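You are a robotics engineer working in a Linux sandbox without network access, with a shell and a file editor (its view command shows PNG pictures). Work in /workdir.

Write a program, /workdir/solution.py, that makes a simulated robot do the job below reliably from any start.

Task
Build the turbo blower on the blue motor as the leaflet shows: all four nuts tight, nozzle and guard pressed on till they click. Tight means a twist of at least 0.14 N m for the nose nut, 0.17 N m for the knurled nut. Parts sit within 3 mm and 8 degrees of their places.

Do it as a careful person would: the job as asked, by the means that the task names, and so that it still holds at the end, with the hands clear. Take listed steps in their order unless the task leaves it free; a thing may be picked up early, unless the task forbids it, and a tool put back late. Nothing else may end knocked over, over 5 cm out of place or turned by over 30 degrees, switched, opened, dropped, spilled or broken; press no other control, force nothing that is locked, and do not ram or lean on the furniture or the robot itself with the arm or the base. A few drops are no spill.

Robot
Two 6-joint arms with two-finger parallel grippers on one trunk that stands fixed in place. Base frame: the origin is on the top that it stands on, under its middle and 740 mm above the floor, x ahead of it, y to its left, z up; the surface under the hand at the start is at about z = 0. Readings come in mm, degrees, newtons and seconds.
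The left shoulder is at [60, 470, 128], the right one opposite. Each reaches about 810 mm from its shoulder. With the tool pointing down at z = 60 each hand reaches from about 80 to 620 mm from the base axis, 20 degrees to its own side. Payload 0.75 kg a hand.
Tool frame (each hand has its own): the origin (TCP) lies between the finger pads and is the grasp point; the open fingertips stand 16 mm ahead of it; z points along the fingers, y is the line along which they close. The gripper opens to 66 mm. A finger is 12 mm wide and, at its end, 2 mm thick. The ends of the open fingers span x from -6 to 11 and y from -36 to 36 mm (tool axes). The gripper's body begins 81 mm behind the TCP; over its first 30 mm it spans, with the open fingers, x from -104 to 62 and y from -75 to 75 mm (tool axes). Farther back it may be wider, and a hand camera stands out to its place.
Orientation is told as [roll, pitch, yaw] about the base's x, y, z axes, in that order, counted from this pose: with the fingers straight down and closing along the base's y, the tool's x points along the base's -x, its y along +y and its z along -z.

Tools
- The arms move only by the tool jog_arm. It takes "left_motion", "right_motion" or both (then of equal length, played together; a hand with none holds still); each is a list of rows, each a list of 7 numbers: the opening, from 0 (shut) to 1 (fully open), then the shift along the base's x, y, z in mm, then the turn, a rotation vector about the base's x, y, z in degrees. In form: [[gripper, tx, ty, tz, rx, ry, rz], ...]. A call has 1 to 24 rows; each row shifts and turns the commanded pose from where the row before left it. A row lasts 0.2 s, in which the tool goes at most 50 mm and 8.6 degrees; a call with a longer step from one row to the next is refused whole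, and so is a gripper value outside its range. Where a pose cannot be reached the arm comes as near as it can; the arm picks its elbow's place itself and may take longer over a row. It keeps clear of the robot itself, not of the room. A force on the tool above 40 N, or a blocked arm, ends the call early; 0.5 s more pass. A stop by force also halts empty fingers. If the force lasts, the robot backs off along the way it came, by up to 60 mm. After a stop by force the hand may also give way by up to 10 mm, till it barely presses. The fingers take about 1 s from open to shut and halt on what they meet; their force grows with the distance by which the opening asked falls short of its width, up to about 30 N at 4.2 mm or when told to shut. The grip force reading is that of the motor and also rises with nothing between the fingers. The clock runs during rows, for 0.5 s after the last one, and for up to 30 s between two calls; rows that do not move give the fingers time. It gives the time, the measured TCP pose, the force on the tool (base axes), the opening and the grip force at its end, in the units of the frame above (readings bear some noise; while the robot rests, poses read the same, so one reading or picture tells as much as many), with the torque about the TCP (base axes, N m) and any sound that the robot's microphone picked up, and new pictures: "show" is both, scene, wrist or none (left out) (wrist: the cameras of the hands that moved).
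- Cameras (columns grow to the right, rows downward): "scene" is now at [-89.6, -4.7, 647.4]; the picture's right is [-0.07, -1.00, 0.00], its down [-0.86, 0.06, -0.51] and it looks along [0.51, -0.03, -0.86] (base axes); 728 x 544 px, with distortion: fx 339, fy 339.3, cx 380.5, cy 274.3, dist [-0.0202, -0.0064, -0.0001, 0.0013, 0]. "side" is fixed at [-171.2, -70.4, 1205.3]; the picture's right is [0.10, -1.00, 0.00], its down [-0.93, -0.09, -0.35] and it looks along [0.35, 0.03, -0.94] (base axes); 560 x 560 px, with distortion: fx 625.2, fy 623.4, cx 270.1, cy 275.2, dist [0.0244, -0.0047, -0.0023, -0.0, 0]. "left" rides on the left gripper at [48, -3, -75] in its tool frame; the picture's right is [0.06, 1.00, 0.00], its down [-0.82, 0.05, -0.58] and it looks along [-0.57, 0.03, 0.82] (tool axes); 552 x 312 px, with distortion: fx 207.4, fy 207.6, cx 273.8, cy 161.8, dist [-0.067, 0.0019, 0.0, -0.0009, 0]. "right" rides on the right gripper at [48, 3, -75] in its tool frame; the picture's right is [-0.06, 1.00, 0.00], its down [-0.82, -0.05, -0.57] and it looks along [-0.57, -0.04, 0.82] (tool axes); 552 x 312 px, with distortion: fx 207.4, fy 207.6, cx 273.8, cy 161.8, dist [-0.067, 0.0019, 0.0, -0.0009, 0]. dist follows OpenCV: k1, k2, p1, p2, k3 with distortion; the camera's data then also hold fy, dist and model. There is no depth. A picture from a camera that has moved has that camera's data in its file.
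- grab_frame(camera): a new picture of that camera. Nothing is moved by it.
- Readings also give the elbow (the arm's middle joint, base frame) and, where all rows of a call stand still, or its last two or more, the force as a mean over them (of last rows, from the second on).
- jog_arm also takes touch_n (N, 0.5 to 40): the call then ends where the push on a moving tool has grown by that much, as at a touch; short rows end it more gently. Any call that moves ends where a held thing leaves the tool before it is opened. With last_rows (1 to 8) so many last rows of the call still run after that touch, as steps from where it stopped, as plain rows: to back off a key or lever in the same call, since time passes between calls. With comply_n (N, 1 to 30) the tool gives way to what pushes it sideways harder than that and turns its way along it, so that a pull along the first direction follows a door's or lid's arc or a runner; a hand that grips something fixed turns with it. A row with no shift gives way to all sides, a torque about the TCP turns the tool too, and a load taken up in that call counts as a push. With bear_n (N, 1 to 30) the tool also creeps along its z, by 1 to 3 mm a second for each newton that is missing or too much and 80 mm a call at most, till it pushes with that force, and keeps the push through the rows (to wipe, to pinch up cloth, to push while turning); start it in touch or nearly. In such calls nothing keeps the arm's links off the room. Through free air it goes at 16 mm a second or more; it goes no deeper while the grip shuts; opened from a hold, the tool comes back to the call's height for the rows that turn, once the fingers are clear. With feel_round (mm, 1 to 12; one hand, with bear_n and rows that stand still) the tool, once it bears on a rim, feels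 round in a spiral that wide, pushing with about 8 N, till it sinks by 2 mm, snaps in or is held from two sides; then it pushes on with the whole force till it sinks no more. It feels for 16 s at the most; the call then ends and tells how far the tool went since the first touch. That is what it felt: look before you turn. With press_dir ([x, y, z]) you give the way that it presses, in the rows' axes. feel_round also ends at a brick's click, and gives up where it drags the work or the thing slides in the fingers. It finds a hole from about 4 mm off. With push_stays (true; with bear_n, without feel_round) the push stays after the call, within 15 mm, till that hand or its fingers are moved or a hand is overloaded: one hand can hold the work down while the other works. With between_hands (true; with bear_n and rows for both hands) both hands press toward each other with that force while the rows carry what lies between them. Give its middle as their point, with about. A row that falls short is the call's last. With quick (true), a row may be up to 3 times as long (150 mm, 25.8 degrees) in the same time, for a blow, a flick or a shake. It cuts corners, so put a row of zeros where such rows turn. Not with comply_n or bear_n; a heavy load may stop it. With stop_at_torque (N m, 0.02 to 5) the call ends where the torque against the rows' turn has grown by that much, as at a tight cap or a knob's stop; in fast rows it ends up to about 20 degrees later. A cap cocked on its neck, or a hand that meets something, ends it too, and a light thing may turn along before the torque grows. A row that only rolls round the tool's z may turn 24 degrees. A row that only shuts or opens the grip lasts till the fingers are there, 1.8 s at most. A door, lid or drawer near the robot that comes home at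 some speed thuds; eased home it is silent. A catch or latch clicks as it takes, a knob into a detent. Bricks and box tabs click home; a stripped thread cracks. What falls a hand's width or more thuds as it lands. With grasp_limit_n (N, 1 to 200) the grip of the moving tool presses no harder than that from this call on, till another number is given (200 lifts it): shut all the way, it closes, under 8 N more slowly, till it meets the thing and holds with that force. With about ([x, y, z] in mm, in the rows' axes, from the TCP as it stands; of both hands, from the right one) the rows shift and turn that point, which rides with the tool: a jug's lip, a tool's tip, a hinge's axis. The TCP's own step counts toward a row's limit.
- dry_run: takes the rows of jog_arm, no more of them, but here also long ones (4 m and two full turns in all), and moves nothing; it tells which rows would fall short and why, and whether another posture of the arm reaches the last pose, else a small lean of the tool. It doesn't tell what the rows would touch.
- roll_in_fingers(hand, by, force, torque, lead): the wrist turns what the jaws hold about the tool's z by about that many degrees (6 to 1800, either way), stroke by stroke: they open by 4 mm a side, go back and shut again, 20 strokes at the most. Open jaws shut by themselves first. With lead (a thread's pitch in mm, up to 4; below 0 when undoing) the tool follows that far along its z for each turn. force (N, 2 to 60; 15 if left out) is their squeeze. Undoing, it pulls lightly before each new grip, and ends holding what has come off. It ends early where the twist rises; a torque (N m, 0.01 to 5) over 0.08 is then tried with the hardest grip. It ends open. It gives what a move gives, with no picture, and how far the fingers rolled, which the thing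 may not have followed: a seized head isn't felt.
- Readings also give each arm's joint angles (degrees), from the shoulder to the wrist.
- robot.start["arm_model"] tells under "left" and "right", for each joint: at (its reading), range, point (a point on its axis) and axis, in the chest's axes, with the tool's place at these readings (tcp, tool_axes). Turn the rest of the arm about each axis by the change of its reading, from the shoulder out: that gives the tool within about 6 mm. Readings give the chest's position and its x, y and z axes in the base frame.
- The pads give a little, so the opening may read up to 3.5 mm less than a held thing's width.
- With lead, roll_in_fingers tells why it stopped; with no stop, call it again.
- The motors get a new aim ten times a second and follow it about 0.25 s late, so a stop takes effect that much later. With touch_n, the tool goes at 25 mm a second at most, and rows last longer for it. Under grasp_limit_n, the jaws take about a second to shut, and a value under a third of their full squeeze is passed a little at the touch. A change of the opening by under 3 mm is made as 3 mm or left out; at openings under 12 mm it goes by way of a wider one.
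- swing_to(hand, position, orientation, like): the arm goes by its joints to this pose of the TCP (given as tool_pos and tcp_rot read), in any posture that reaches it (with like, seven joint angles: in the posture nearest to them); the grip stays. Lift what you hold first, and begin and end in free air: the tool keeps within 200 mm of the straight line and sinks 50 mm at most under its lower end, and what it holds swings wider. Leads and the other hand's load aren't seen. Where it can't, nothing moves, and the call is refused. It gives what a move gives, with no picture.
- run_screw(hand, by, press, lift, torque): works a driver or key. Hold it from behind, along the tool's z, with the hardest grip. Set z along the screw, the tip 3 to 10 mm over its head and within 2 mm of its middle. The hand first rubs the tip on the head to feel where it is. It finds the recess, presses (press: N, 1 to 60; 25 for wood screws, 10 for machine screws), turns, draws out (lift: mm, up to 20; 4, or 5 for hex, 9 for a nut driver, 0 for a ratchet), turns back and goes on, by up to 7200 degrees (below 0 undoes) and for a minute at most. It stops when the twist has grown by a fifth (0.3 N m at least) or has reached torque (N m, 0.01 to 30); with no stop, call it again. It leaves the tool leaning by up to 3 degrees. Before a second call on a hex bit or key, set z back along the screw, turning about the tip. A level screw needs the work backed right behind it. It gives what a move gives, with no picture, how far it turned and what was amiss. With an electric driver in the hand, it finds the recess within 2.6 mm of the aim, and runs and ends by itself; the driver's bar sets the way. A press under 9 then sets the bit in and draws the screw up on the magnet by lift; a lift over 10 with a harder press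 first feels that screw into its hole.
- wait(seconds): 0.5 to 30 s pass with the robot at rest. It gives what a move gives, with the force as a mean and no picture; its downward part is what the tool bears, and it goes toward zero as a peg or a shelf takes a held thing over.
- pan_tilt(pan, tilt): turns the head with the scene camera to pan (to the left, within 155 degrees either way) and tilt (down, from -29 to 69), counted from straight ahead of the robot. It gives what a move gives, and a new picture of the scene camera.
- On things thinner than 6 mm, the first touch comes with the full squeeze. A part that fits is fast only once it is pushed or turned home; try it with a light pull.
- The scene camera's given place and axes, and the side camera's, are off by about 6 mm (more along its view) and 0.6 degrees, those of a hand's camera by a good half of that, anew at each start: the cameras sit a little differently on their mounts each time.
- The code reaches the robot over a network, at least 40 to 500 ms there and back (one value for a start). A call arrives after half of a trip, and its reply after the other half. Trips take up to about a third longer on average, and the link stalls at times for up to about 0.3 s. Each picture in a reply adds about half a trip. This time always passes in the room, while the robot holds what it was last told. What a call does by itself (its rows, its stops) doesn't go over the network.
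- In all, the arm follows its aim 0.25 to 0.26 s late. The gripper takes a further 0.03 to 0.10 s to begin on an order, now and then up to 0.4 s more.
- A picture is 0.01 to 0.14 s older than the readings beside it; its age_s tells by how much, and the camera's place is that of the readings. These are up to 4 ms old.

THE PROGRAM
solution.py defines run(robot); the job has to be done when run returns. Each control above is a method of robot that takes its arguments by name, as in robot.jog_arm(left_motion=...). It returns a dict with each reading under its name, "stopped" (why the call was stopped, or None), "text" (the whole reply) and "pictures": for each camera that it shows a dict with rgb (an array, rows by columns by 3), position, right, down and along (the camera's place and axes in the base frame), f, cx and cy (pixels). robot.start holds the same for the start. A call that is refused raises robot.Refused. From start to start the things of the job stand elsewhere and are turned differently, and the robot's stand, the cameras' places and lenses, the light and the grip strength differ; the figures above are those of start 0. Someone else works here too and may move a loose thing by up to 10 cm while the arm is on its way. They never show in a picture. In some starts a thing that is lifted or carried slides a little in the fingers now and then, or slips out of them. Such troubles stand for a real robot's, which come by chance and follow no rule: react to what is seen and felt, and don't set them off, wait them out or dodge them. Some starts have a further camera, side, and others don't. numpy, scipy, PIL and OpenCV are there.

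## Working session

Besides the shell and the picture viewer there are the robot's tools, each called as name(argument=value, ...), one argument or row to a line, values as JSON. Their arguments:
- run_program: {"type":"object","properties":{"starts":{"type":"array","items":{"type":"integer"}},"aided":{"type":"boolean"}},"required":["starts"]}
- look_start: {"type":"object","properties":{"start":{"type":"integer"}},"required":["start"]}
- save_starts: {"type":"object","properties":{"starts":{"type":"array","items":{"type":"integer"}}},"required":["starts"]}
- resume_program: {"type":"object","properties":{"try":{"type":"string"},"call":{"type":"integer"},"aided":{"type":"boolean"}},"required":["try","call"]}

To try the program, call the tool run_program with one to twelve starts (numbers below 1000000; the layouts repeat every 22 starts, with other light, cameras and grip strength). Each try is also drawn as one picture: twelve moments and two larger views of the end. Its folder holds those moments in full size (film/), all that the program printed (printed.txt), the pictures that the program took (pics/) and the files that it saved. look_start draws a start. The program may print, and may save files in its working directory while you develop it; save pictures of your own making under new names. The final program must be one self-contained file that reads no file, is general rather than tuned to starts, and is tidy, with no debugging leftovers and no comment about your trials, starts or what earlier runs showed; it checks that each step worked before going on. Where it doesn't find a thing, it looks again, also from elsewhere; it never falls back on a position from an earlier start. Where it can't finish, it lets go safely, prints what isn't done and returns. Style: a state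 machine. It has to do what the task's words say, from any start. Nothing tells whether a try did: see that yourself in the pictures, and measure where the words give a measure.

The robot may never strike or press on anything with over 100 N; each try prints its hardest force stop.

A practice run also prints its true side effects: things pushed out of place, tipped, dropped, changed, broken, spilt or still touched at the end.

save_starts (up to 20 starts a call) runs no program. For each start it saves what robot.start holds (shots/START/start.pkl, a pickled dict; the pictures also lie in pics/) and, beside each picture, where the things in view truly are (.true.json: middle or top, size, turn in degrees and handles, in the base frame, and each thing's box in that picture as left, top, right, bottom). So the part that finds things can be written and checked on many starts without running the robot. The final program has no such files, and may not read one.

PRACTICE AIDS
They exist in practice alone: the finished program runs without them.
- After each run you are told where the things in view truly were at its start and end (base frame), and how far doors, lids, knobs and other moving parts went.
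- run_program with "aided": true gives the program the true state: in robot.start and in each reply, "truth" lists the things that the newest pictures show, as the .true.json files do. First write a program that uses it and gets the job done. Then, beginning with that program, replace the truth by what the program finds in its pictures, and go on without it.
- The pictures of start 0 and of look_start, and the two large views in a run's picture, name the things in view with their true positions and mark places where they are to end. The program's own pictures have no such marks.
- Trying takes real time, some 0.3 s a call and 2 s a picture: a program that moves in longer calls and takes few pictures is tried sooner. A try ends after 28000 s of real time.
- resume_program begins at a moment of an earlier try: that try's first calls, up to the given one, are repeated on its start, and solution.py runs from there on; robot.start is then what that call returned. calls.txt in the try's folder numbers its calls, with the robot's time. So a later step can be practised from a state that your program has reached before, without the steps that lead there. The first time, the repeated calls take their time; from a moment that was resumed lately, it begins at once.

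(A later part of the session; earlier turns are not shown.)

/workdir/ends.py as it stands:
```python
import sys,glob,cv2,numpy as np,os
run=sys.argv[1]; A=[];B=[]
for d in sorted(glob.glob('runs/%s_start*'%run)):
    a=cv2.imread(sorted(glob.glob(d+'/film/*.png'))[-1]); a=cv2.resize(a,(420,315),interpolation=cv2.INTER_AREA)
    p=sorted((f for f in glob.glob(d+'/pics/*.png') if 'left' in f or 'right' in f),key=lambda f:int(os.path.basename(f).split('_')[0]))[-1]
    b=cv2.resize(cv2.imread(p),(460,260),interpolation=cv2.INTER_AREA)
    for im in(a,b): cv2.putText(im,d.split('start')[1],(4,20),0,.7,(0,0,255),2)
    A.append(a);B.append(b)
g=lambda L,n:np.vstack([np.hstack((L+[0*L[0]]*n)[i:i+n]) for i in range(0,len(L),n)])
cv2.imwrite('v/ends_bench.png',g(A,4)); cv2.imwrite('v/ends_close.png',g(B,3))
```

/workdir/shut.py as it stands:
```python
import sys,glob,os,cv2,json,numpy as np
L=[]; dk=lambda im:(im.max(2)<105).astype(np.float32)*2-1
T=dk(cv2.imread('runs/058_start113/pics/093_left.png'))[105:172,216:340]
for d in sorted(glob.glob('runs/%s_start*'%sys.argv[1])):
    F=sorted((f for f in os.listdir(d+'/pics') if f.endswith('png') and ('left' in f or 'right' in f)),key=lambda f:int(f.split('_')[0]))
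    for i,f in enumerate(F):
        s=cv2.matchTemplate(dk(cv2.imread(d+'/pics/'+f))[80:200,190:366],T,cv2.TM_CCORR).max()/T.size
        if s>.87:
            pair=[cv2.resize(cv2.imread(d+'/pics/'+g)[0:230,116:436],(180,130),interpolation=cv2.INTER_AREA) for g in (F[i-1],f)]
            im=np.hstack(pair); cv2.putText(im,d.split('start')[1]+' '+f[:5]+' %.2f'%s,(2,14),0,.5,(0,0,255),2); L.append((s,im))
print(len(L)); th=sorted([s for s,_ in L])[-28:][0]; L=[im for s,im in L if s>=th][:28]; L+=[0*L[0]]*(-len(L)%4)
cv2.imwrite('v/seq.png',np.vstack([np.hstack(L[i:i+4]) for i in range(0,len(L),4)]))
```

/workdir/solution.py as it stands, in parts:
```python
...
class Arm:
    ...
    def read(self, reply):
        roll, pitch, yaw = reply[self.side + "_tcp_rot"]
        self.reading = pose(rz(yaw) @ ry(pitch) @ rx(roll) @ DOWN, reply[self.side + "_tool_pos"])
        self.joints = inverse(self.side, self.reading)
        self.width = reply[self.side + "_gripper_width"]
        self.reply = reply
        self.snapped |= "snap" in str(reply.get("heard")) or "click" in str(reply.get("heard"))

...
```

run_program(
  starts=[124,125,126,127,128,129,130,131,132,133],
)

```text
start 124: the program ran to its end; ended at 1593 s after 726 calls; force stops 0; side effects: none; picture: runs/059_start124/film.png
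truly, at the start (base frame, mm): foil bearing middle [196.0, -134.0, 11.0], turned -57.0 degrees; thrust collar middle [246.0, 257.0, 8.0], turned -86.0 degrees; small impeller middle [200.0, 356.0, 23.0], turned -50.0 degrees; spacer sleeve middle [329.0, 271.0, 8.0], turned -130.0 degrees; diffuser vane middle [314.0, 332.0, 12.0], turned -44.0 degrees; diffuser vane middle [472.0, 398.0, 12.0], turned -18.0 degrees; diffuser vane middle [282.0, 147.0, 12.0], turned 142.0 degrees; diffuser vane middle [173.0, 103.0, 12.0], turned -73.0 degrees; diffuser vane middle [472.0, 248.0, 12.0], turned -162.0 degrees; diffuser vane middle [448.0, 86.0, 12.0], turned -136.0 degrees; diffuser vane middle [157.0, 6.0, 12.0], turned -131.0 degrees; scroll casing middle [515.0, -154.0, 35.0], turned 54.0 degrees; nose nut middle [216.0, 15.0, 10.0], turned 113.0 degrees; knurled nut middle [499.0, -454.0, 9.0], turned -157.0 degrees; knurled nut middle [358.0, -159.0, 9.0], turned -173.0 degrees; knurled nut middle [108.0, -353.0, 9.0], turned -19.0 degrees
truly, at the end (base frame, mm): foil bearing middle [320.0, 50.0, 59.0], turned -58.0 degrees; thrust collar middle [320.0, 50.0, 78.0], turned 139.0 degrees; small impeller middle [320.0, 50.0, 108.0], turned 53.0 degrees; spacer sleeve middle [320.0, 50.0, 138.0], turned 168.0 degrees; diffuser vane middle [297.0, 97.0, 88.0], turned 176.0 degrees; diffuser vane middle [371.0, 62.0, 88.0], turned 73.0 degrees; diffuser vane middle [343.0, 97.0, 88.0], turned 125.0 degrees; diffuser vane middle [269.0, 61.0, 88.0], turned -132.0 degrees; diffuser vane middle [361.0, 18.0, 88.0], turned 22.0 degrees; diffuser vane middle [320.0, -2.0, 88.0], turned -30.0 degrees; diffuser vane middle [280.0, 18.0, 88.0], turned -81.0 degrees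; scroll casing middle [316.0, 42.0, 119.0], turned -90.0 degrees; nose nut middle [320.0, 50.0, 158.0], turned 47.0 degrees; knurled nut middle [386.0, 96.0, 131.0], turned 75.0 degrees; knurled nut middle [341.0, -27.0, 131.0], turned 91.0 degrees; knurled nut middle [259.0, 101.0, 131.0], turned -177.0 degrees
All parts are fitted: nose nut 0.25 N m, knurled nut 0.37 N m, knurled nut 0.32 N m, knurled nut 0.34 N m, nozzle clicked, guard clicked.

start 125: the program ran to its end; ended at 1780 s after 752 calls; force stops 0; side effects: none; picture: runs/059_start125/film.png
truly, at the start (base frame, mm): foil bearing middle [467.0, 166.0, 11.0], turned -52.0 degrees; thrust collar middle [202.0, -158.0, 8.0], turned -59.0 degrees; small impeller middle [445.0, 15.0, 23.0], turned -125.0 degrees; spacer sleeve middle [156.0, 52.0, 8.0], turned 72.0 degrees; diffuser vane middle [253.0, 158.0, 12.0], turned 107.0 degrees; diffuser vane middle [319.0, 195.0, 12.0], turned -103.0 degrees; diffuser vane middle [434.0, 107.0, 12.0], turned 64.0 degrees; diffuser vane middle [461.0, 371.0, 12.0], turned 78.0 degrees; diffuser vane middle [197.0, 279.0, 12.0], turned 166.0 degrees; diffuser vane middle [227.0, 23.0, 12.0], turned 81.0 degrees; diffuser vane middle [185.0, 232.0, 12.0], turned -125.0 degrees; scroll casing middle [474.0, -209.0, 35.0], turned 173.0 degrees; nose nut middle [85.0, -160.0, 10.0], turned 74.0 degrees; knurled nut middle [480.0, -358.0, 9.0], turned 163.0 degrees; knurled nut middle [256.0, -352.0, 9.0], turned -48.0 degrees; knurled nut middle [463.0, -480.0, 9.0], turned -165.0 degrees
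truly, at the end (base frame, mm): foil bearing middle [320.0, -50.0, 59.0], turned -111.0 degrees; thrust collar middle [320.0, -50.0, 78.0], turned -30.0 degrees; small impeller middle [320.0, -50.0, 108.0], turned -82.0 degrees; spacer sleeve middle [320.0, -50.0, 138.0], turned 8.0 degrees; diffuser vane middle [371.0, -39.0, 88.0], turned 73.0 degrees; diffuser vane middle [343.0, -3.0, 88.0], turned 124.0 degrees; diffuser vane middle [297.0, -3.0, 88.0], turned 176.0 degrees; diffuser vane middle [269.0, -39.0, 88.0], turned -133.0 degrees; diffuser vane middle [320.0, -102.0, 88.0], turned -30.0 degrees; diffuser vane middle [361.0, -82.0, 88.0], turned 21.0 degrees; scroll casing middle [315.0, -58.0, 119.0], turned -90.0 degrees; nose nut middle [320.0, -50.0, 158.0], turned -65.0 degrees; knurled nut middle [341.0, -127.0, 131.0], turned -114.0 degrees; knurled nut middle [386.0, -4.0, 131.0], turned -158.0 degrees; knurled nut middle [259.0, 2.0, 131.0], turned 137.0 degrees; inlet nozzle middle [319.0, -50.0, 163.0], turned 23.0 degrees
All parts are fitted: nose nut 0.35 N m, knurled nut 0.42 N m, knurled nut 0.37 N m, knurled nut 0.38 N m, nozzle clicked, guard clicked.

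start 126: the program ran to its end; ended at 1718 s after 780 calls; force stops 0; side effects: none; picture: runs/059_start126/film.png
truly, at the start (base frame, mm): foil bearing middle [169.0, 313.0, 11.0], turned 171.0 degrees; thrust collar middle [435.0, -48.0, 8.0], turned 89.0 degrees; small impeller middle [305.0, 441.0, 23.0], turned -16.0 degrees; spacer sleeve middle [227.0, 211.0, 8.0], turned 177.0 degrees; diffuser vane middle [484.0, 127.0, 12.0], turned 86.0 degrees; diffuser vane middle [207.0, 77.0, 12.0], turned -124.0 degrees; diffuser vane middle [419.0, 234.0, 12.0], turned -65.0 degrees; diffuser vane middle [298.0, 62.0, 12.0], turned -70.0 degrees; diffuser vane middle [477.0, 418.0, 12.0], turned 37.0 degrees; diffuser vane middle [330.0, 59.0, 12.0], turned 95.0 degrees; diffuser vane middle [286.0, 256.0, 12.0], turned -156.0 degrees; scroll casing middle [392.0, -327.0, 35.0], turned -165.0 degrees; nose nut middle [377.0, -174.0, 10.0], turned -18.0 degrees; knurled nut middle [148.0, -71.0, 9.0], turned -154.0 degrees; knurled nut middle [216.0, -112.0, 9.0], turned -158.0 degrees; knurled nut middle [142.0, -255.0, 9.0], turned 95.0 degrees
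truly, at the end (base frame, mm): foil bearing middle [320.0, -50.0, 59.0], turned 53.0 degrees; thrust collar middle [320.0, -50.0, 78.0], turned 105.0 degrees; small impeller middle [320.0, -50.0, 108.0], turned -2.0 degrees; spacer sleeve middle [320.0, -50.0, 138.0], turned 53.0 degrees; diffuser vane middle [371.0, -38.0, 88.0], turned 73.0 degrees; diffuser vane middle [269.0, -39.0, 88.0], turned -133.0 degrees; diffuser vane middle [361.0, -82.0, 88.0], turned 21.0 degrees; diffuser vane middle [320.0, -102.0, 88.0], turned -30.0 degrees; diffuser vane middle [343.0, -3.0, 88.0], turned 125.0 degrees; diffuser vane middle [279.0, -82.0, 88.0], turned -81.0 degrees; diffuser vane middle [298.0, -3.0, 88.0], turned 176.0 degrees; scroll casing middle [316.0, -60.0, 119.0], turned -90.0 degrees; nose nut middle [320.0, -50.0, 158.0], turned 129.0 degrees; knurled nut middle [259.0, 1.0, 131.0], turned -28.0 degrees; knurled nut middle [386.0, -4.0, 131.0], turned 176.0 degrees; knurled nut middle [341.0, -127.0, 131.0], turned -17.0 degrees
All parts are fitted: nose nut 0.32 N m, knurled nut 0.45 N m, knurled nut 0.34 N m, knurled nut 0.47 N m, nozzle clicked, guard clicked.

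start 127: the program ran to its end; ended at 1714 s after 745 calls; force stops 0; side effects: none; picture: runs/059_start127/film.png
truly, at the start (base frame, mm): foil bearing middle [189.0, 333.0, 11.0], turned 126.0 degrees; thrust collar middle [361.0, 53.0, 8.0], turned 72.0 degrees; small impeller middle [393.0, 383.0, 23.0], turned 17.0 degrees; spacer sleeve middle [374.0, -14.0, 8.0], turned 153.0 degrees; diffuser vane middle [129.0, 250.0, 12.0], turned -73.0 degrees; diffuser vane middle [256.0, 150.0, 12.0], turned 163.0 degrees; diffuser vane middle [219.0, 46.0, 12.0], turned 16.0 degrees; diffuser vane middle [172.0, 139.0, 12.0], turned -6.0 degrees; diffuser vane middle [157.0, -75.0, 12.0], turned 133.0 degrees; diffuser vane middle [100.0, -80.0, 12.0], turned 63.0 degrees; diffuser vane middle [101.0, -143.0, 12.0], turned 86.0 degrees; scroll casing middle [406.0, -222.0, 35.0], turned 11.0 degrees; nose nut middle [251.0, 90.0, 10.0], turned -74.0 degrees; knurled nut middle [188.0, -509.0, 9.0], turned -61.0 degrees; knurled nut middle [253.0, -255.0, 9.0], turned 69.0 degrees; knurled nut middle [428.0, -445.0, 9.0], turned -55.0 degrees
truly, at the end (base frame, mm): foil bearing middle [270.0, -50.0, 59.0], turned -33.0 degrees; thrust collar middle [270.0, -50.0, 78.0], turned 162.0 degrees; small impeller middle [270.0, -50.0, 108.0], turned -44.0 degrees; spacer sleeve middle [270.0, -50.0, 138.0], turned -106.0 degrees; diffuser vane middle [247.0, -3.0, 88.0], turned 176.0 degrees; diffuser vane middle [220.0, -38.0, 88.0], turned -133.0 degrees; diffuser vane middle [270.0, -102.0, 88.0], turned -30.0 degrees; diffuser vane middle [292.0, -3.0, 88.0], turned 124.0 degrees; diffuser vane middle [321.0, -38.0, 88.0], turned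 73.0 degrees; diffuser vane middle [311.0, -82.0, 88.0], turned 22.0 degrees; diffuser vane middle [229.0, -83.0, 88.0], turned -81.0 degrees; scroll casing middle [266.0, -58.0, 119.0], turned -90.0 degrees; nose nut middle [270.0, -50.0, 158.0], turned -62.0 degrees; knurled nut middle [336.0, -4.0, 131.0], turned -145.0 degrees; knurled nut middle [291.0, -127.0, 131.0], turned 168.0 degrees; knurled nut middle [209.0, 1.0, 131.0], turned -114.0 degrees
All parts are fitted: nose nut 0.26 N m, knurled nut 0.34 N m, knurled nut 0.36 N m, knurled nut 0.37 N m, nozzle clicked, guard clicked.

start 128: the program ran to its end; ended at 2103 s after 816 calls; force stops 0; side effects: none; picture: runs/059_start128/film.png
truly, at the start (base frame, mm): foil bearing middle [449.0, 351.0, 11.0], turned -141.0 degrees; thrust collar middle [216.0, 280.0, 8.0], turned -5.0 degrees; small impeller middle [330.0, 562.0, 23.0], turned 160.0 degrees; spacer sleeve middle [240.0, -68.0, 8.0], turned -81.0 degrees; diffuser vane middle [407.0, 162.0, 12.0], turned -33.0 degrees; diffuser vane middle [161.0, 389.0, 12.0], turned 114.0 degrees; diffuser vane middle [349.0, 160.0, 12.0], turned -78.0 degrees; diffuser vane middle [485.0, -20.0, 12.0], turned -155.0 degrees; diffuser vane middle [197.0, 165.0, 12.0], turned 24.0 degrees; diffuser vane middle [276.0, 277.0, 12.0], turned -99.0 degrees; diffuser vane middle [491.0, -68.0, 12.0], turned 127.0 degrees; scroll casing middle [359.0, -226.0, 35.0], turned -10.0 degrees; nose nut middle [215.0, 79.0, 10.0], turned -157.0 degrees; knurled nut middle [122.0, -213.0, 9.0], turned -144.0 degrees; knurled nut middle [166.0, -348.0, 9.0], turned -50.0 degrees; knurled nut middle [396.0, -349.0, 9.0], turned 111.0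 degrees
truly, at the end (base frame, mm): foil bearing middle [320.0, 50.0, 59.0], turned -147.0 degrees; thrust collar middle [320.0, 50.0, 78.0], turned -6.0 degrees; small impeller middle [320.0, 50.0, 108.0], turned 38.0 degrees; spacer sleeve middle [320.0, 50.0, 138.0], turned -38.0 degrees; diffuser vane middle [269.0, 61.0, 88.0], turned -133.0 degrees; diffuser vane middle [371.0, 61.0, 88.0], turned 73.0 degrees; diffuser vane middle [280.0, 18.0, 88.0], turned -81.0 degrees; diffuser vane middle [361.0, 17.0, 88.0], turned 22.0 degrees; diffuser vane middle [297.0, 97.0, 88.0], turned 176.0 degrees; diffuser vane middle [343.0, 97.0, 88.0], turned 124.0 degrees; scroll casing middle [317.0, 41.0, 119.0], turned -90.0 degrees; nose nut middle [320.0, 50.0, 158.0], turned 109.0 degrees; knurled nut middle [341.0, -27.0, 131.0], turned 76.0 degrees; knurled nut middle [259.0, 101.0, 131.0], turned -148.0 degrees; knurled nut middle [386.0, 96.0, 131.0], turned -70.0 degrees; inlet nozzle middle [321.0, 50.0, 163.0], turned -88.0 degrees
All parts are fitted: nose nut 0.28 N m, knurled nut 0.32 N m, knurled nut 0.30 N m, knurled nut 0.36 N m, nozzle clicked, guard clicked.

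start 129: the program ran to its end; ended at 1613 s after 703 calls; force stops 0; side effects: none; picture: runs/059_start129/film.png
truly, at the start (base frame, mm): foil bearing middle [270.0, -109.0, 11.0], turned -30.0 degrees; thrust collar middle [131.0, 98.0, 8.0], turned -109.0 degrees; small impeller middle [301.0, 239.0, 23.0], turned 171.0 degrees; spacer sleeve middle [458.0, 363.0, 8.0], turned -12.0 degrees; diffuser vane middle [285.0, 424.0, 12.0], turned -168.0 degrees; diffuser vane middle [233.0, 335.0, 12.0], turned -108.0 degrees; diffuser vane middle [190.0, 390.0, 12.0], turned 87.0 degrees; diffuser vane middle [221.0, 258.0, 12.0], turned 150.0 degrees; diffuser vane middle [222.0, 175.0, 12.0], turned -13.0 degrees; diffuser vane middle [317.0, 526.0, 12.0], turned -84.0 degrees; scroll casing middle [414.0, -242.0, 35.0], turned 13.0 degrees; nose nut middle [225.0, -249.0, 10.0], turned -161.0 degrees; knurled nut middle [472.0, -90.0, 9.0], turned 138.0 degrees; knurled nut middle [80.0, -42.0, 9.0], turned 117.0 degrees; knurled nut middle [325.0, -88.0, 9.0], turned -139.0 degrees; inlet nozzle middle [112.0, -335.0, 18.0], turned 93.0 degrees
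truly, at the end (base frame, mm): foil bearing middle [320.0, 50.0, 59.0], turned -20.0 degrees; thrust collar middle [320.0, 50.0, 78.0], turned 131.0 degrees; small impeller middle [320.0, 50.0, 108.0], turned 65.0 degrees; spacer sleeve middle [320.0, 50.0, 138.0], turned -15.0 degrees; diffuser vane middle [361.0, 18.0, 88.0], turned 21.0 degrees; diffuser vane middle [270.0, 62.0, 88.0], turned -132.0 degrees; diffuser vane middle [320.0, -2.0, 88.0], turned -31.0 degrees; diffuser vane middle [371.0, 62.0, 88.0], turned 73.0 degrees; diffuser vane middle [298.0, 97.0, 88.0], turned 176.0 degrees; scroll casing middle [316.0, 42.0, 119.0], turned -90.0 degrees; nose nut middle [320.0, 50.0, 158.0], turned 128.0 degrees; knurled nut middle [259.0, 101.0, 131.0], turned 86.0 degrees; knurled nut middle [386.0, 96.0, 131.0], turned 22.0 degrees; knurled nut middle [341.0, -27.0, 131.0], turned 50.0 degrees; inlet nozzle middle [320.0, 51.0, 163.0], turned 91.0 degrees; inlet guard middle [320.0, 51.0, 185.0], turned -13.0 degrees
All parts are fitted: nose nut 0.31 N m, knurled nut 0.35 N m, knurled nut 0.38 N m, knurled nut 0.34 N m, nozzle clicked, guard clicked.

start 130: the program ran to its end; ended at 1783 s after 762 calls; force stops 2, the hardest at 40 N; side effects: none; picture: runs/059_start130/film.png
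truly, at the start (base frame, mm): foil bearing middle [293.0, 297.0, 11.0], turned 2.0 degrees; thrust collar middle [505.0, 7.0, 8.0], turned -158.0 degrees; small impeller middle [258.0, 491.0, 23.0], turned 10.0 degrees; spacer sleeve middle [329.0, 383.0, 8.0], turned -83.0 degrees; diffuser vane middle [59.0, 135.0, 12.0], turned -124.0 degrees; diffuser vane middle [485.0, 314.0, 12.0], turned 8.0 degrees; diffuser vane middle [318.0, 246.0, 12.0], turned -57.0 degrees; diffuser vane middle [218.0, 222.0, 12.0], turned -115.0 degrees; diffuser vane middle [135.0, 302.0, 12.0], turned -27.0 degrees; diffuser vane middle [331.0, 503.0, 12.0], turned -18.0 degrees; diffuser vane middle [466.0, 106.0, 12.0], turned -87.0 degrees; scroll casing middle [446.0, -124.0, 35.0], turned -173.0 degrees; nose nut middle [138.0, -155.0, 10.0], turned -44.0 degrees; knurled nut middle [224.0, -87.0, 9.0], turned 141.0 degrees; knurled nut middle [213.0, -141.0, 9.0], turned 70.0 degrees; knurled nut middle [151.0, 108.0, 9.0], turned 155.0 degrees
truly, at the end (base frame, mm): foil bearing middle [320.0, 50.0, 59.0], turned 5.0 degrees; thrust collar middle [320.0, 50.0, 78.0], turned -32.0 degrees; small impeller middle [320.0, 50.0, 108.0], turned -97.0 degrees; spacer sleeve middle [320.0, 50.0, 138.0], turned 172.0 degrees; diffuser vane middle [343.0, 97.0, 88.0], turned 125.0 degrees; diffuser vane middle [371.0, 61.0, 88.0], turned 73.0 degrees; diffuser vane middle [279.0, 17.0, 88.0], turned -81.0 degrees; diffuser vane middle [361.0, 17.0, 88.0], turned 21.0 degrees; diffuser vane middle [270.0, 62.0, 88.0], turned -132.0 degrees; diffuser vane middle [298.0, 97.0, 88.0], turned 176.0 degrees; scroll casing middle [315.0, 41.0, 119.0], turned -90.0 degrees; nose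 nut middle [320.0, 50.0, 158.0], turned 69.0 degrees; knurled nut middle [341.0, -27.0, 131.0], turned -62.0 degrees; knurled nut middle [259.0, 101.0, 131.0], turned 14.0 degrees; knurled nut middle [386.0, 96.0, 131.0], turned -16.0 degrees; inlet nozzle middle [320.0, 50.0, 163.0], turned -45.0 degrees
All parts are fitted: nose nut 0.28 N m, knurled nut 0.33 N m, knurled nut 0.31 N m, knurled nut 0.39 N m, nozzle clicked, guard clicked.

start 131: the program ran to its end; ended at 1648 s after 729 calls; force stops 0; side effects: none; picture: runs/059_start131/film.png
truly, at the start (base frame, mm): foil bearing middle [452.0, 94.0, 11.0], turned -2.0 degrees; thrust collar middle [186.0, 496.0, 8.0], turned 87.0 degrees; small impeller middle [140.0, 93.0, 23.0], turned 162.0 degrees; spacer sleeve middle [476.0, 237.0, 8.0], turned 124.0 degrees; diffuser vane middle [424.0, 273.0, 12.0], turned 59.0 degrees; diffuser vane middle [505.0, 40.0, 12.0], turned -80.0 degrees; diffuser vane middle [464.0, 506.0, 12.0], turned 79.0 degrees; diffuser vane middle [284.0, 406.0, 12.0], turned 28.0 degrees; diffuser vane middle [226.0, 250.0, 12.0], turned -81.0 degrees; diffuser vane middle [438.0, 169.0, 12.0], turned 170.0 degrees; diffuser vane middle [298.0, 325.0, 12.0], turned -35.0 degrees; scroll casing middle [386.0, -147.0, 35.0], turned -96.0 degrees; nose nut middle [266.0, 215.0, 10.0], turned 53.0 degrees; knurled nut middle [189.0, -16.0, 9.0], turned 62.0 degrees; knurled nut middle [358.0, -337.0, 9.0], turned 31.0 degrees; knurled nut middle [451.0, -285.0, 9.0], turned 86.0 degrees
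truly, at the end (base frame, mm): foil bearing middle [320.0, 50.0, 59.0], turned -3.0 degrees; thrust collar middle [320.0, 50.0, 78.0], turned 116.0 degrees; small impeller middle [320.0, 50.0, 108.0], turned 101.0 degrees; spacer sleeve middle [320.0, 50.0, 138.0], turned 62.0 degrees; diffuser vane middle [361.0, 17.0, 88.0], turned 22.0 degrees; diffuser vane middle [343.0, 97.0, 88.0], turned 124.0 degrees; diffuser vane middle [280.0, 18.0, 88.0], turned -81.0 degrees; diffuser vane middle [270.0, 62.0, 88.0], turned -132.0 degrees; diffuser vane middle [297.0, 97.0, 88.0], turned 176.0 degrees; diffuser vane middle [320.0, -2.0, 88.0], turned -30.0 degrees; diffuser vane middle [370.0, 62.0, 88.0], turned 73.0 degrees; scroll casing middle [317.0, 42.0, 119.0], turned -90.0 degrees; nose nut middle [320.0, 50.0, 158.0], turned -110.0 degrees; knurled nut middle [386.0, 96.0, 131.0], turned -26.0 degrees; knurled nut middle [341.0, -27.0, 131.0], turned 129.0 degrees; knurled nut middle [259.0, 101.0, 131.0], turned 4.0 degrees
All parts are fitted: nose nut 0.28 N m, knurled nut 0.47 N m, knurled nut 0.38 N m, knurled nut 0.39 N m, nozzle clicked, guard clicked.

start 132: the program ran to its end; ended at 1627 s after 728 calls; force stops 0; side effects: none; picture: runs/059_start132/film.png
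truly, at the start (base frame, mm): foil bearing middle [425.0, 78.0, 11.0], turned -8.0 degrees; thrust collar middle [321.0, 387.0, 8.0], turned 58.0 degrees; small impeller middle [230.0, 233.0, 23.0], turned 158.0 degrees; spacer sleeve middle [196.0, -67.0, 8.0], turned -18.0 degrees; diffuser vane middle [303.0, 62.0, 12.0], turned 120.0 degrees; diffuser vane middle [298.0, 180.0, 12.0], turned 89.0 degrees; diffuser vane middle [221.0, 117.0, 12.0], turned 32.0 degrees; diffuser vane middle [358.0, 457.0, 12.0], turned 52.0 degrees; diffuser vane middle [317.0, 266.0, 12.0], turned 115.0 degrees; diffuser vane middle [288.0, 119.0, 12.0], turned 63.0 degrees; diffuser vane middle [429.0, 279.0, 12.0], turned -137.0 degrees; scroll casing middle [380.0, -275.0, 35.0], turned 177.0 degrees; nose nut middle [131.0, 197.0, 10.0], turned -84.0 degrees; knurled nut middle [223.0, -298.0, 9.0], turned -41.0 degrees; knurled nut middle [262.0, -202.0, 9.0], turned -178.0 degrees; knurled nut middle [108.0, -344.0, 9.0], turned 106.0 degrees
truly, at the end (base frame, mm): foil bearing middle [320.0, -50.0, 59.0], turned 34.0 degrees; thrust collar middle [320.0, -50.0, 78.0], turned -63.0 degrees; small impeller middle [320.0, -50.0, 108.0], turned -115.0 degrees; spacer sleeve middle [320.0, -50.0, 138.0], turned -80.0 degrees; diffuser vane middle [361.0, -82.0, 88.0], turned 21.0 degrees; diffuser vane middle [269.0, -38.0, 88.0], turned -133.0 degrees; diffuser vane middle [320.0, -102.0, 88.0], turned -30.0 degrees; diffuser vane middle [280.0, -82.0, 88.0], turned -82.0 degrees; diffuser vane middle [297.0, -3.0, 88.0], turned 176.0 degrees; diffuser vane middle [343.0, -3.0, 88.0], turned 124.0 degrees; diffuser vane middle [371.0, -38.0, 88.0], turned 73.0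 degrees; scroll casing middle [316.0, -58.0, 119.0], turned -90.0 degrees; nose nut middle [320.0, -50.0, 158.0], turned -57.0 degrees; knurled nut middle [259.0, 2.0, 131.0], turned -106.0 degrees; knurled nut middle [341.0, -127.0, 131.0], turned 114.0 degrees; knurled nut middle [386.0, -4.0, 131.0], turned -127.0 degrees
All parts are fitted: nose nut 0.33 N m, knurled nut 0.40 N m, knurled nut 0.41 N m, knurled nut 0.39 N m, nozzle clicked, guard clicked.

start 133: the program ran to its end; ended at 2022 s after 757 calls; force stops 0; side effects: none; picture: runs/059_start133/film.png
truly, at the start (base frame, mm): foil bearing middle [300.0, 197.0, 11.0], turned -122.0 degrees; thrust collar middle [467.0, 377.0, 8.0], turned -102.0 degrees; small impeller middle [276.0, 372.0, 23.0], turned -131.0 degrees; spacer sleeve middle [264.0, 52.0, 8.0], turned 65.0 degrees; diffuser vane middle [181.0, 24.0, 12.0], turned 171.0 degrees; diffuser vane middle [428.0, 5.0, 3.0], turned 80.0 degrees; diffuser vane middle [235.0, 219.0, 12.0], turned 87.0 degrees; diffuser vane middle [130.0, 176.0, 12.0], turned 89.0 degrees; diffuser vane middle [480.0, 136.0, 12.0], turned 124.0 degrees; diffuser vane middle [424.0, 74.0, 12.0], turned -97.0 degrees; diffuser vane middle [490.0, 46.0, 12.0], turned 9.0 degrees; scroll casing middle [363.0, -255.0, 35.0], turned -129.0 degrees; nose nut middle [124.0, -84.0, 10.0], turned -153.0 degrees; knurled nut middle [198.0, -56.0, 9.0], turned 124.0 degrees; knurled nut middle [73.0, -107.0, 9.0], turned 33.0 degrees; knurled nut middle [106.0, -215.0, 9.0], turned 101.0 degrees
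truly, at the end (base frame, mm): foil bearing middle [320.0, -50.0, 59.0], turned 120.0 degrees; small impeller middle [321.0, -50.0, 108.0], turned -44.0 degrees; spacer sleeve middle [320.0, -50.0, 138.0], turned 61.0 degrees; diffuser vane middle [279.0, -83.0, 88.0], turned -81.0 degrees; diffuser vane middle [320.0, -102.0, 88.0], turned -29.0 degrees; diffuser vane middle [269.0, -39.0, 88.0], turned -133.0 degrees; diffuser vane middle [343.0, -3.0, 88.0], turned 124.0 degrees; diffuser vane middle [297.0, -3.0, 88.0], turned 176.0 degrees; diffuser vane middle [361.0, -82.0, 88.0], turned 21.0 degrees; diffuser vane middle [371.0, -38.0, 88.0], turned 73.0 degrees; scroll casing middle [315.0, -59.0, 119.0], turned -90.0 degrees; nose nut middle [320.0, -50.0, 158.0], turned -82.0 degrees; knurled nut middle [386.0, -4.0, 131.0], turned 131.0 degrees; knurled nut middle [259.0, 2.0, 131.0], turned -34.0 degrees; knurled nut middle [341.0, -127.0, 131.0], turned -146.0 degrees; inlet nozzle middle [319.0, -50.0, 163.0], turned -174.0 degrees
All parts are fitted: nose nut 0.31 N m, knurled nut 0.42 N m, knurled nut 0.39 N m, knurled nut 0.30 N m, nozzle clicked, guard clicked.
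```

```bash
cd /workdir
python - <<'EOF'
s=open('ends.py').read()
s=s.replace("g=lambda L,n:np.vstack([np.hstack(L[i:i+n]) for i in range(0,len(L),n)])","g=lambda L,n:np.vstack([np.hstack((L+[0*L[0]]*n)[i:i+n]) for i in range(0,len(L),n)])")
open('ends.py','w').write(s)
EOF
python ends.py 059; sed -i 's/\[-24:\]/[-28:]/; s/\[:24\]/[:28]/' shut.py; python shut.py 059; cmp solution.py runs/059_start133/solution.py && echo same
```

```text
45
same
```

View /workdir/v/ends_bench.png

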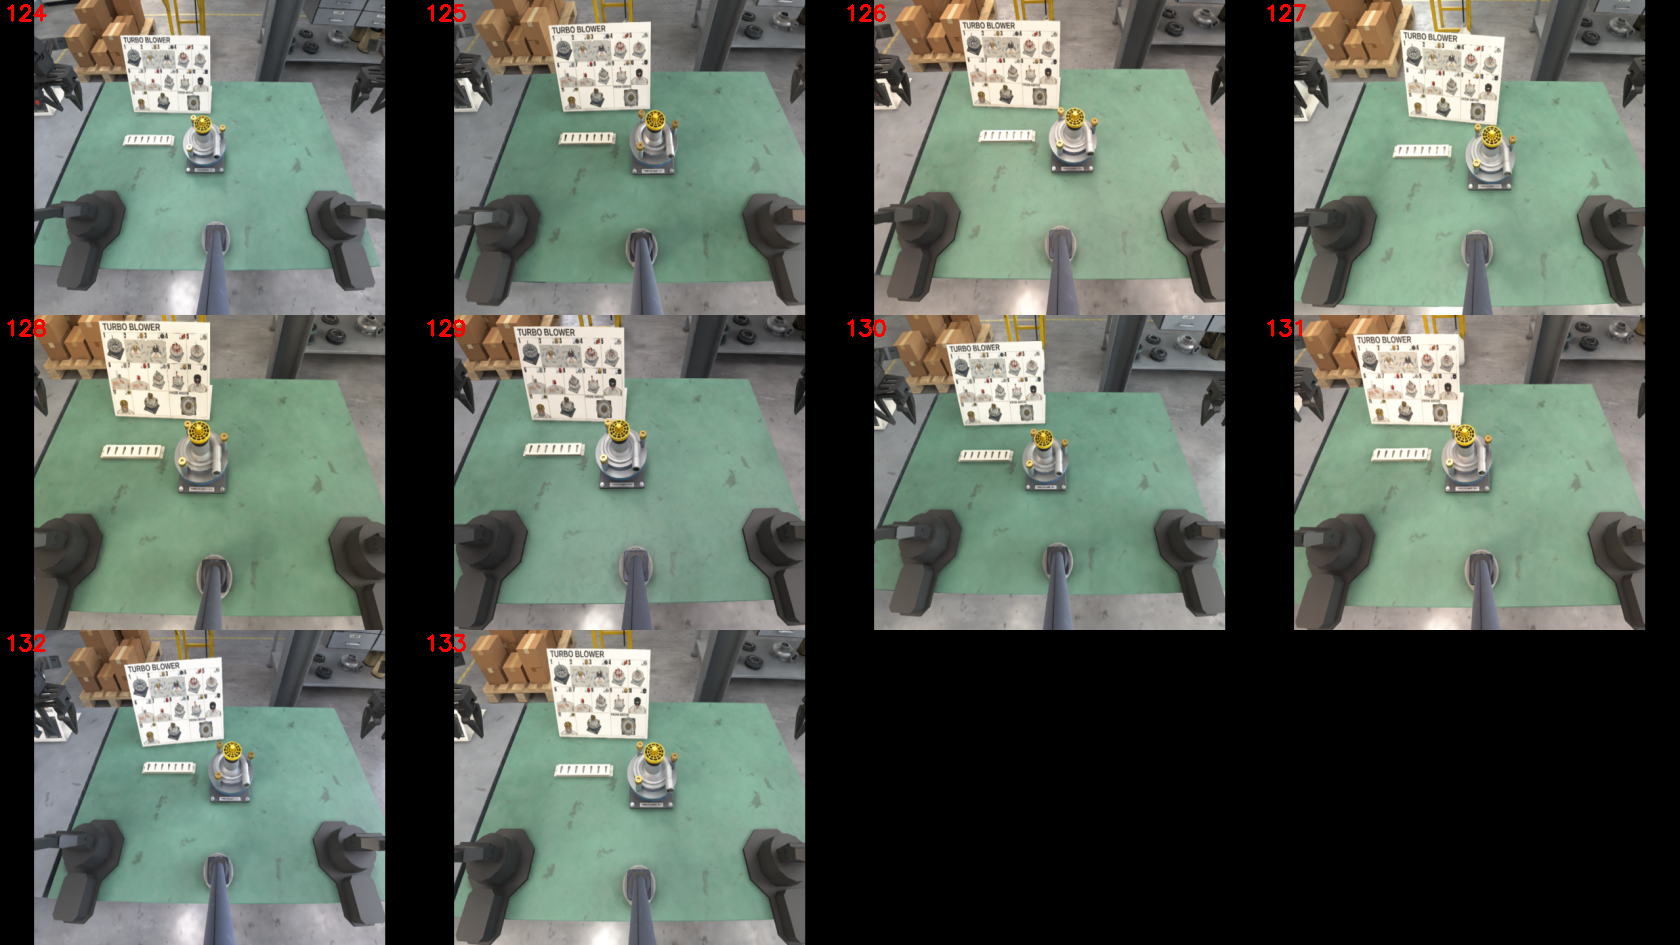

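View /workdir/v/ends_close.png

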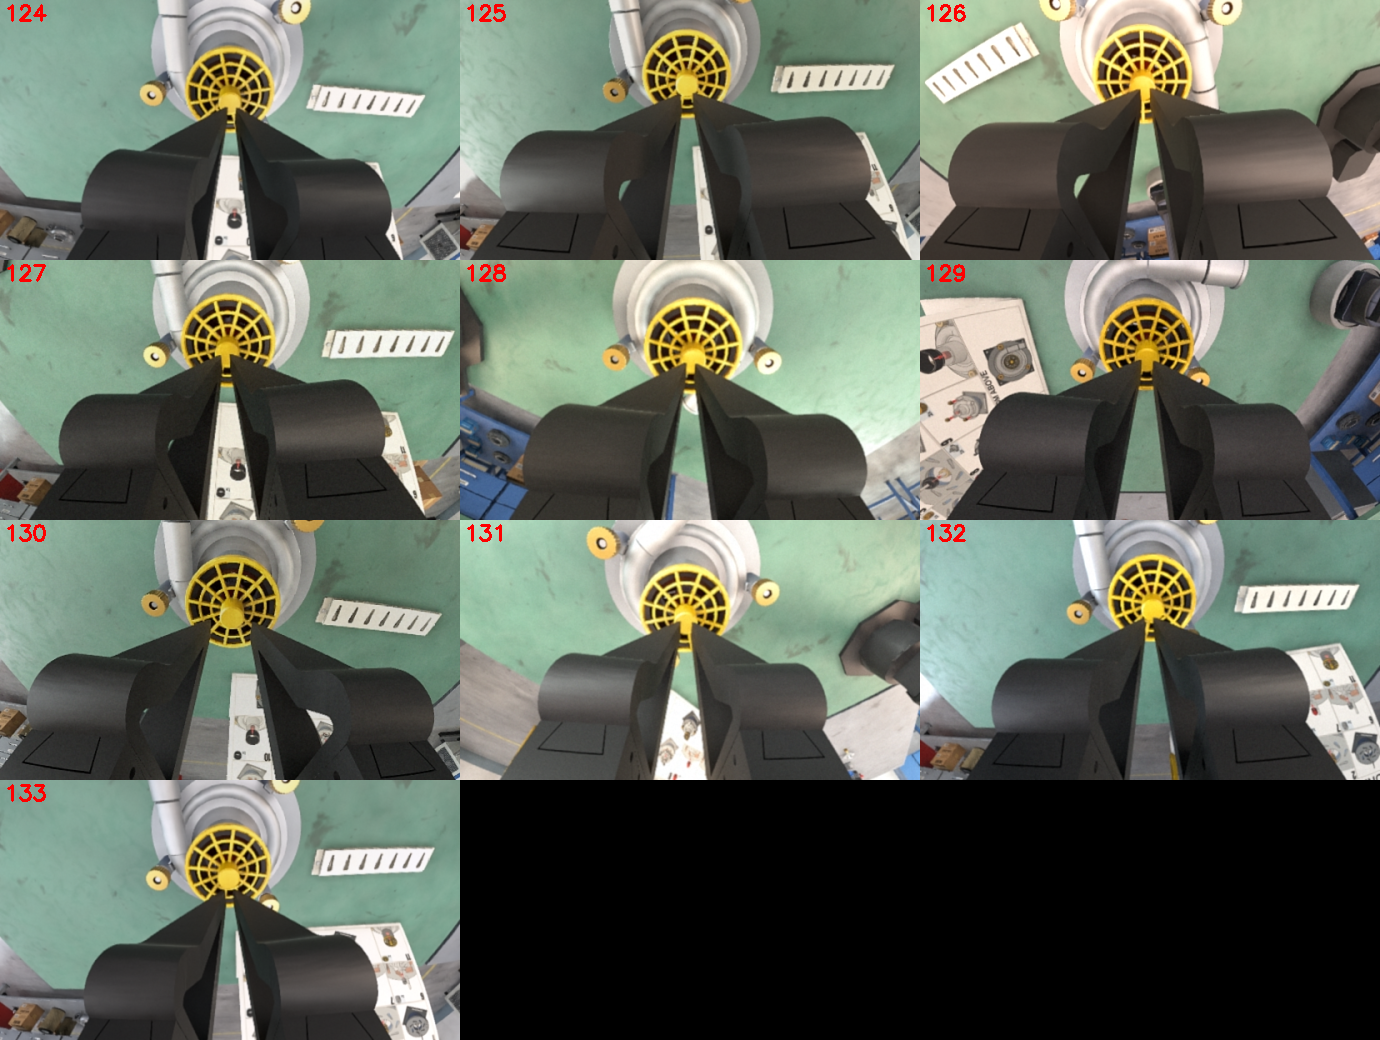

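View /workdir/v/seq.png

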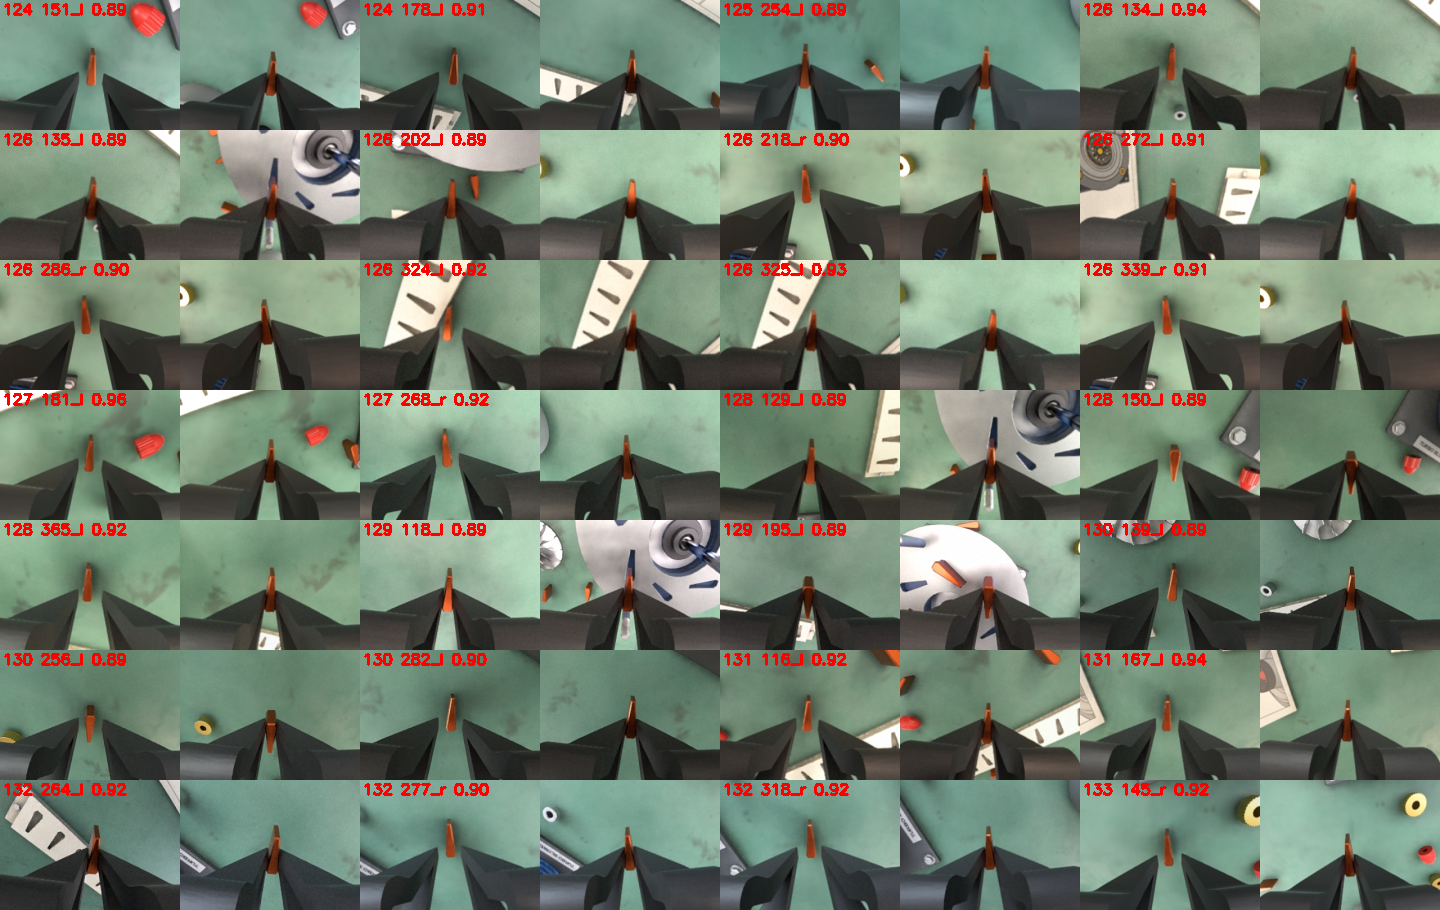

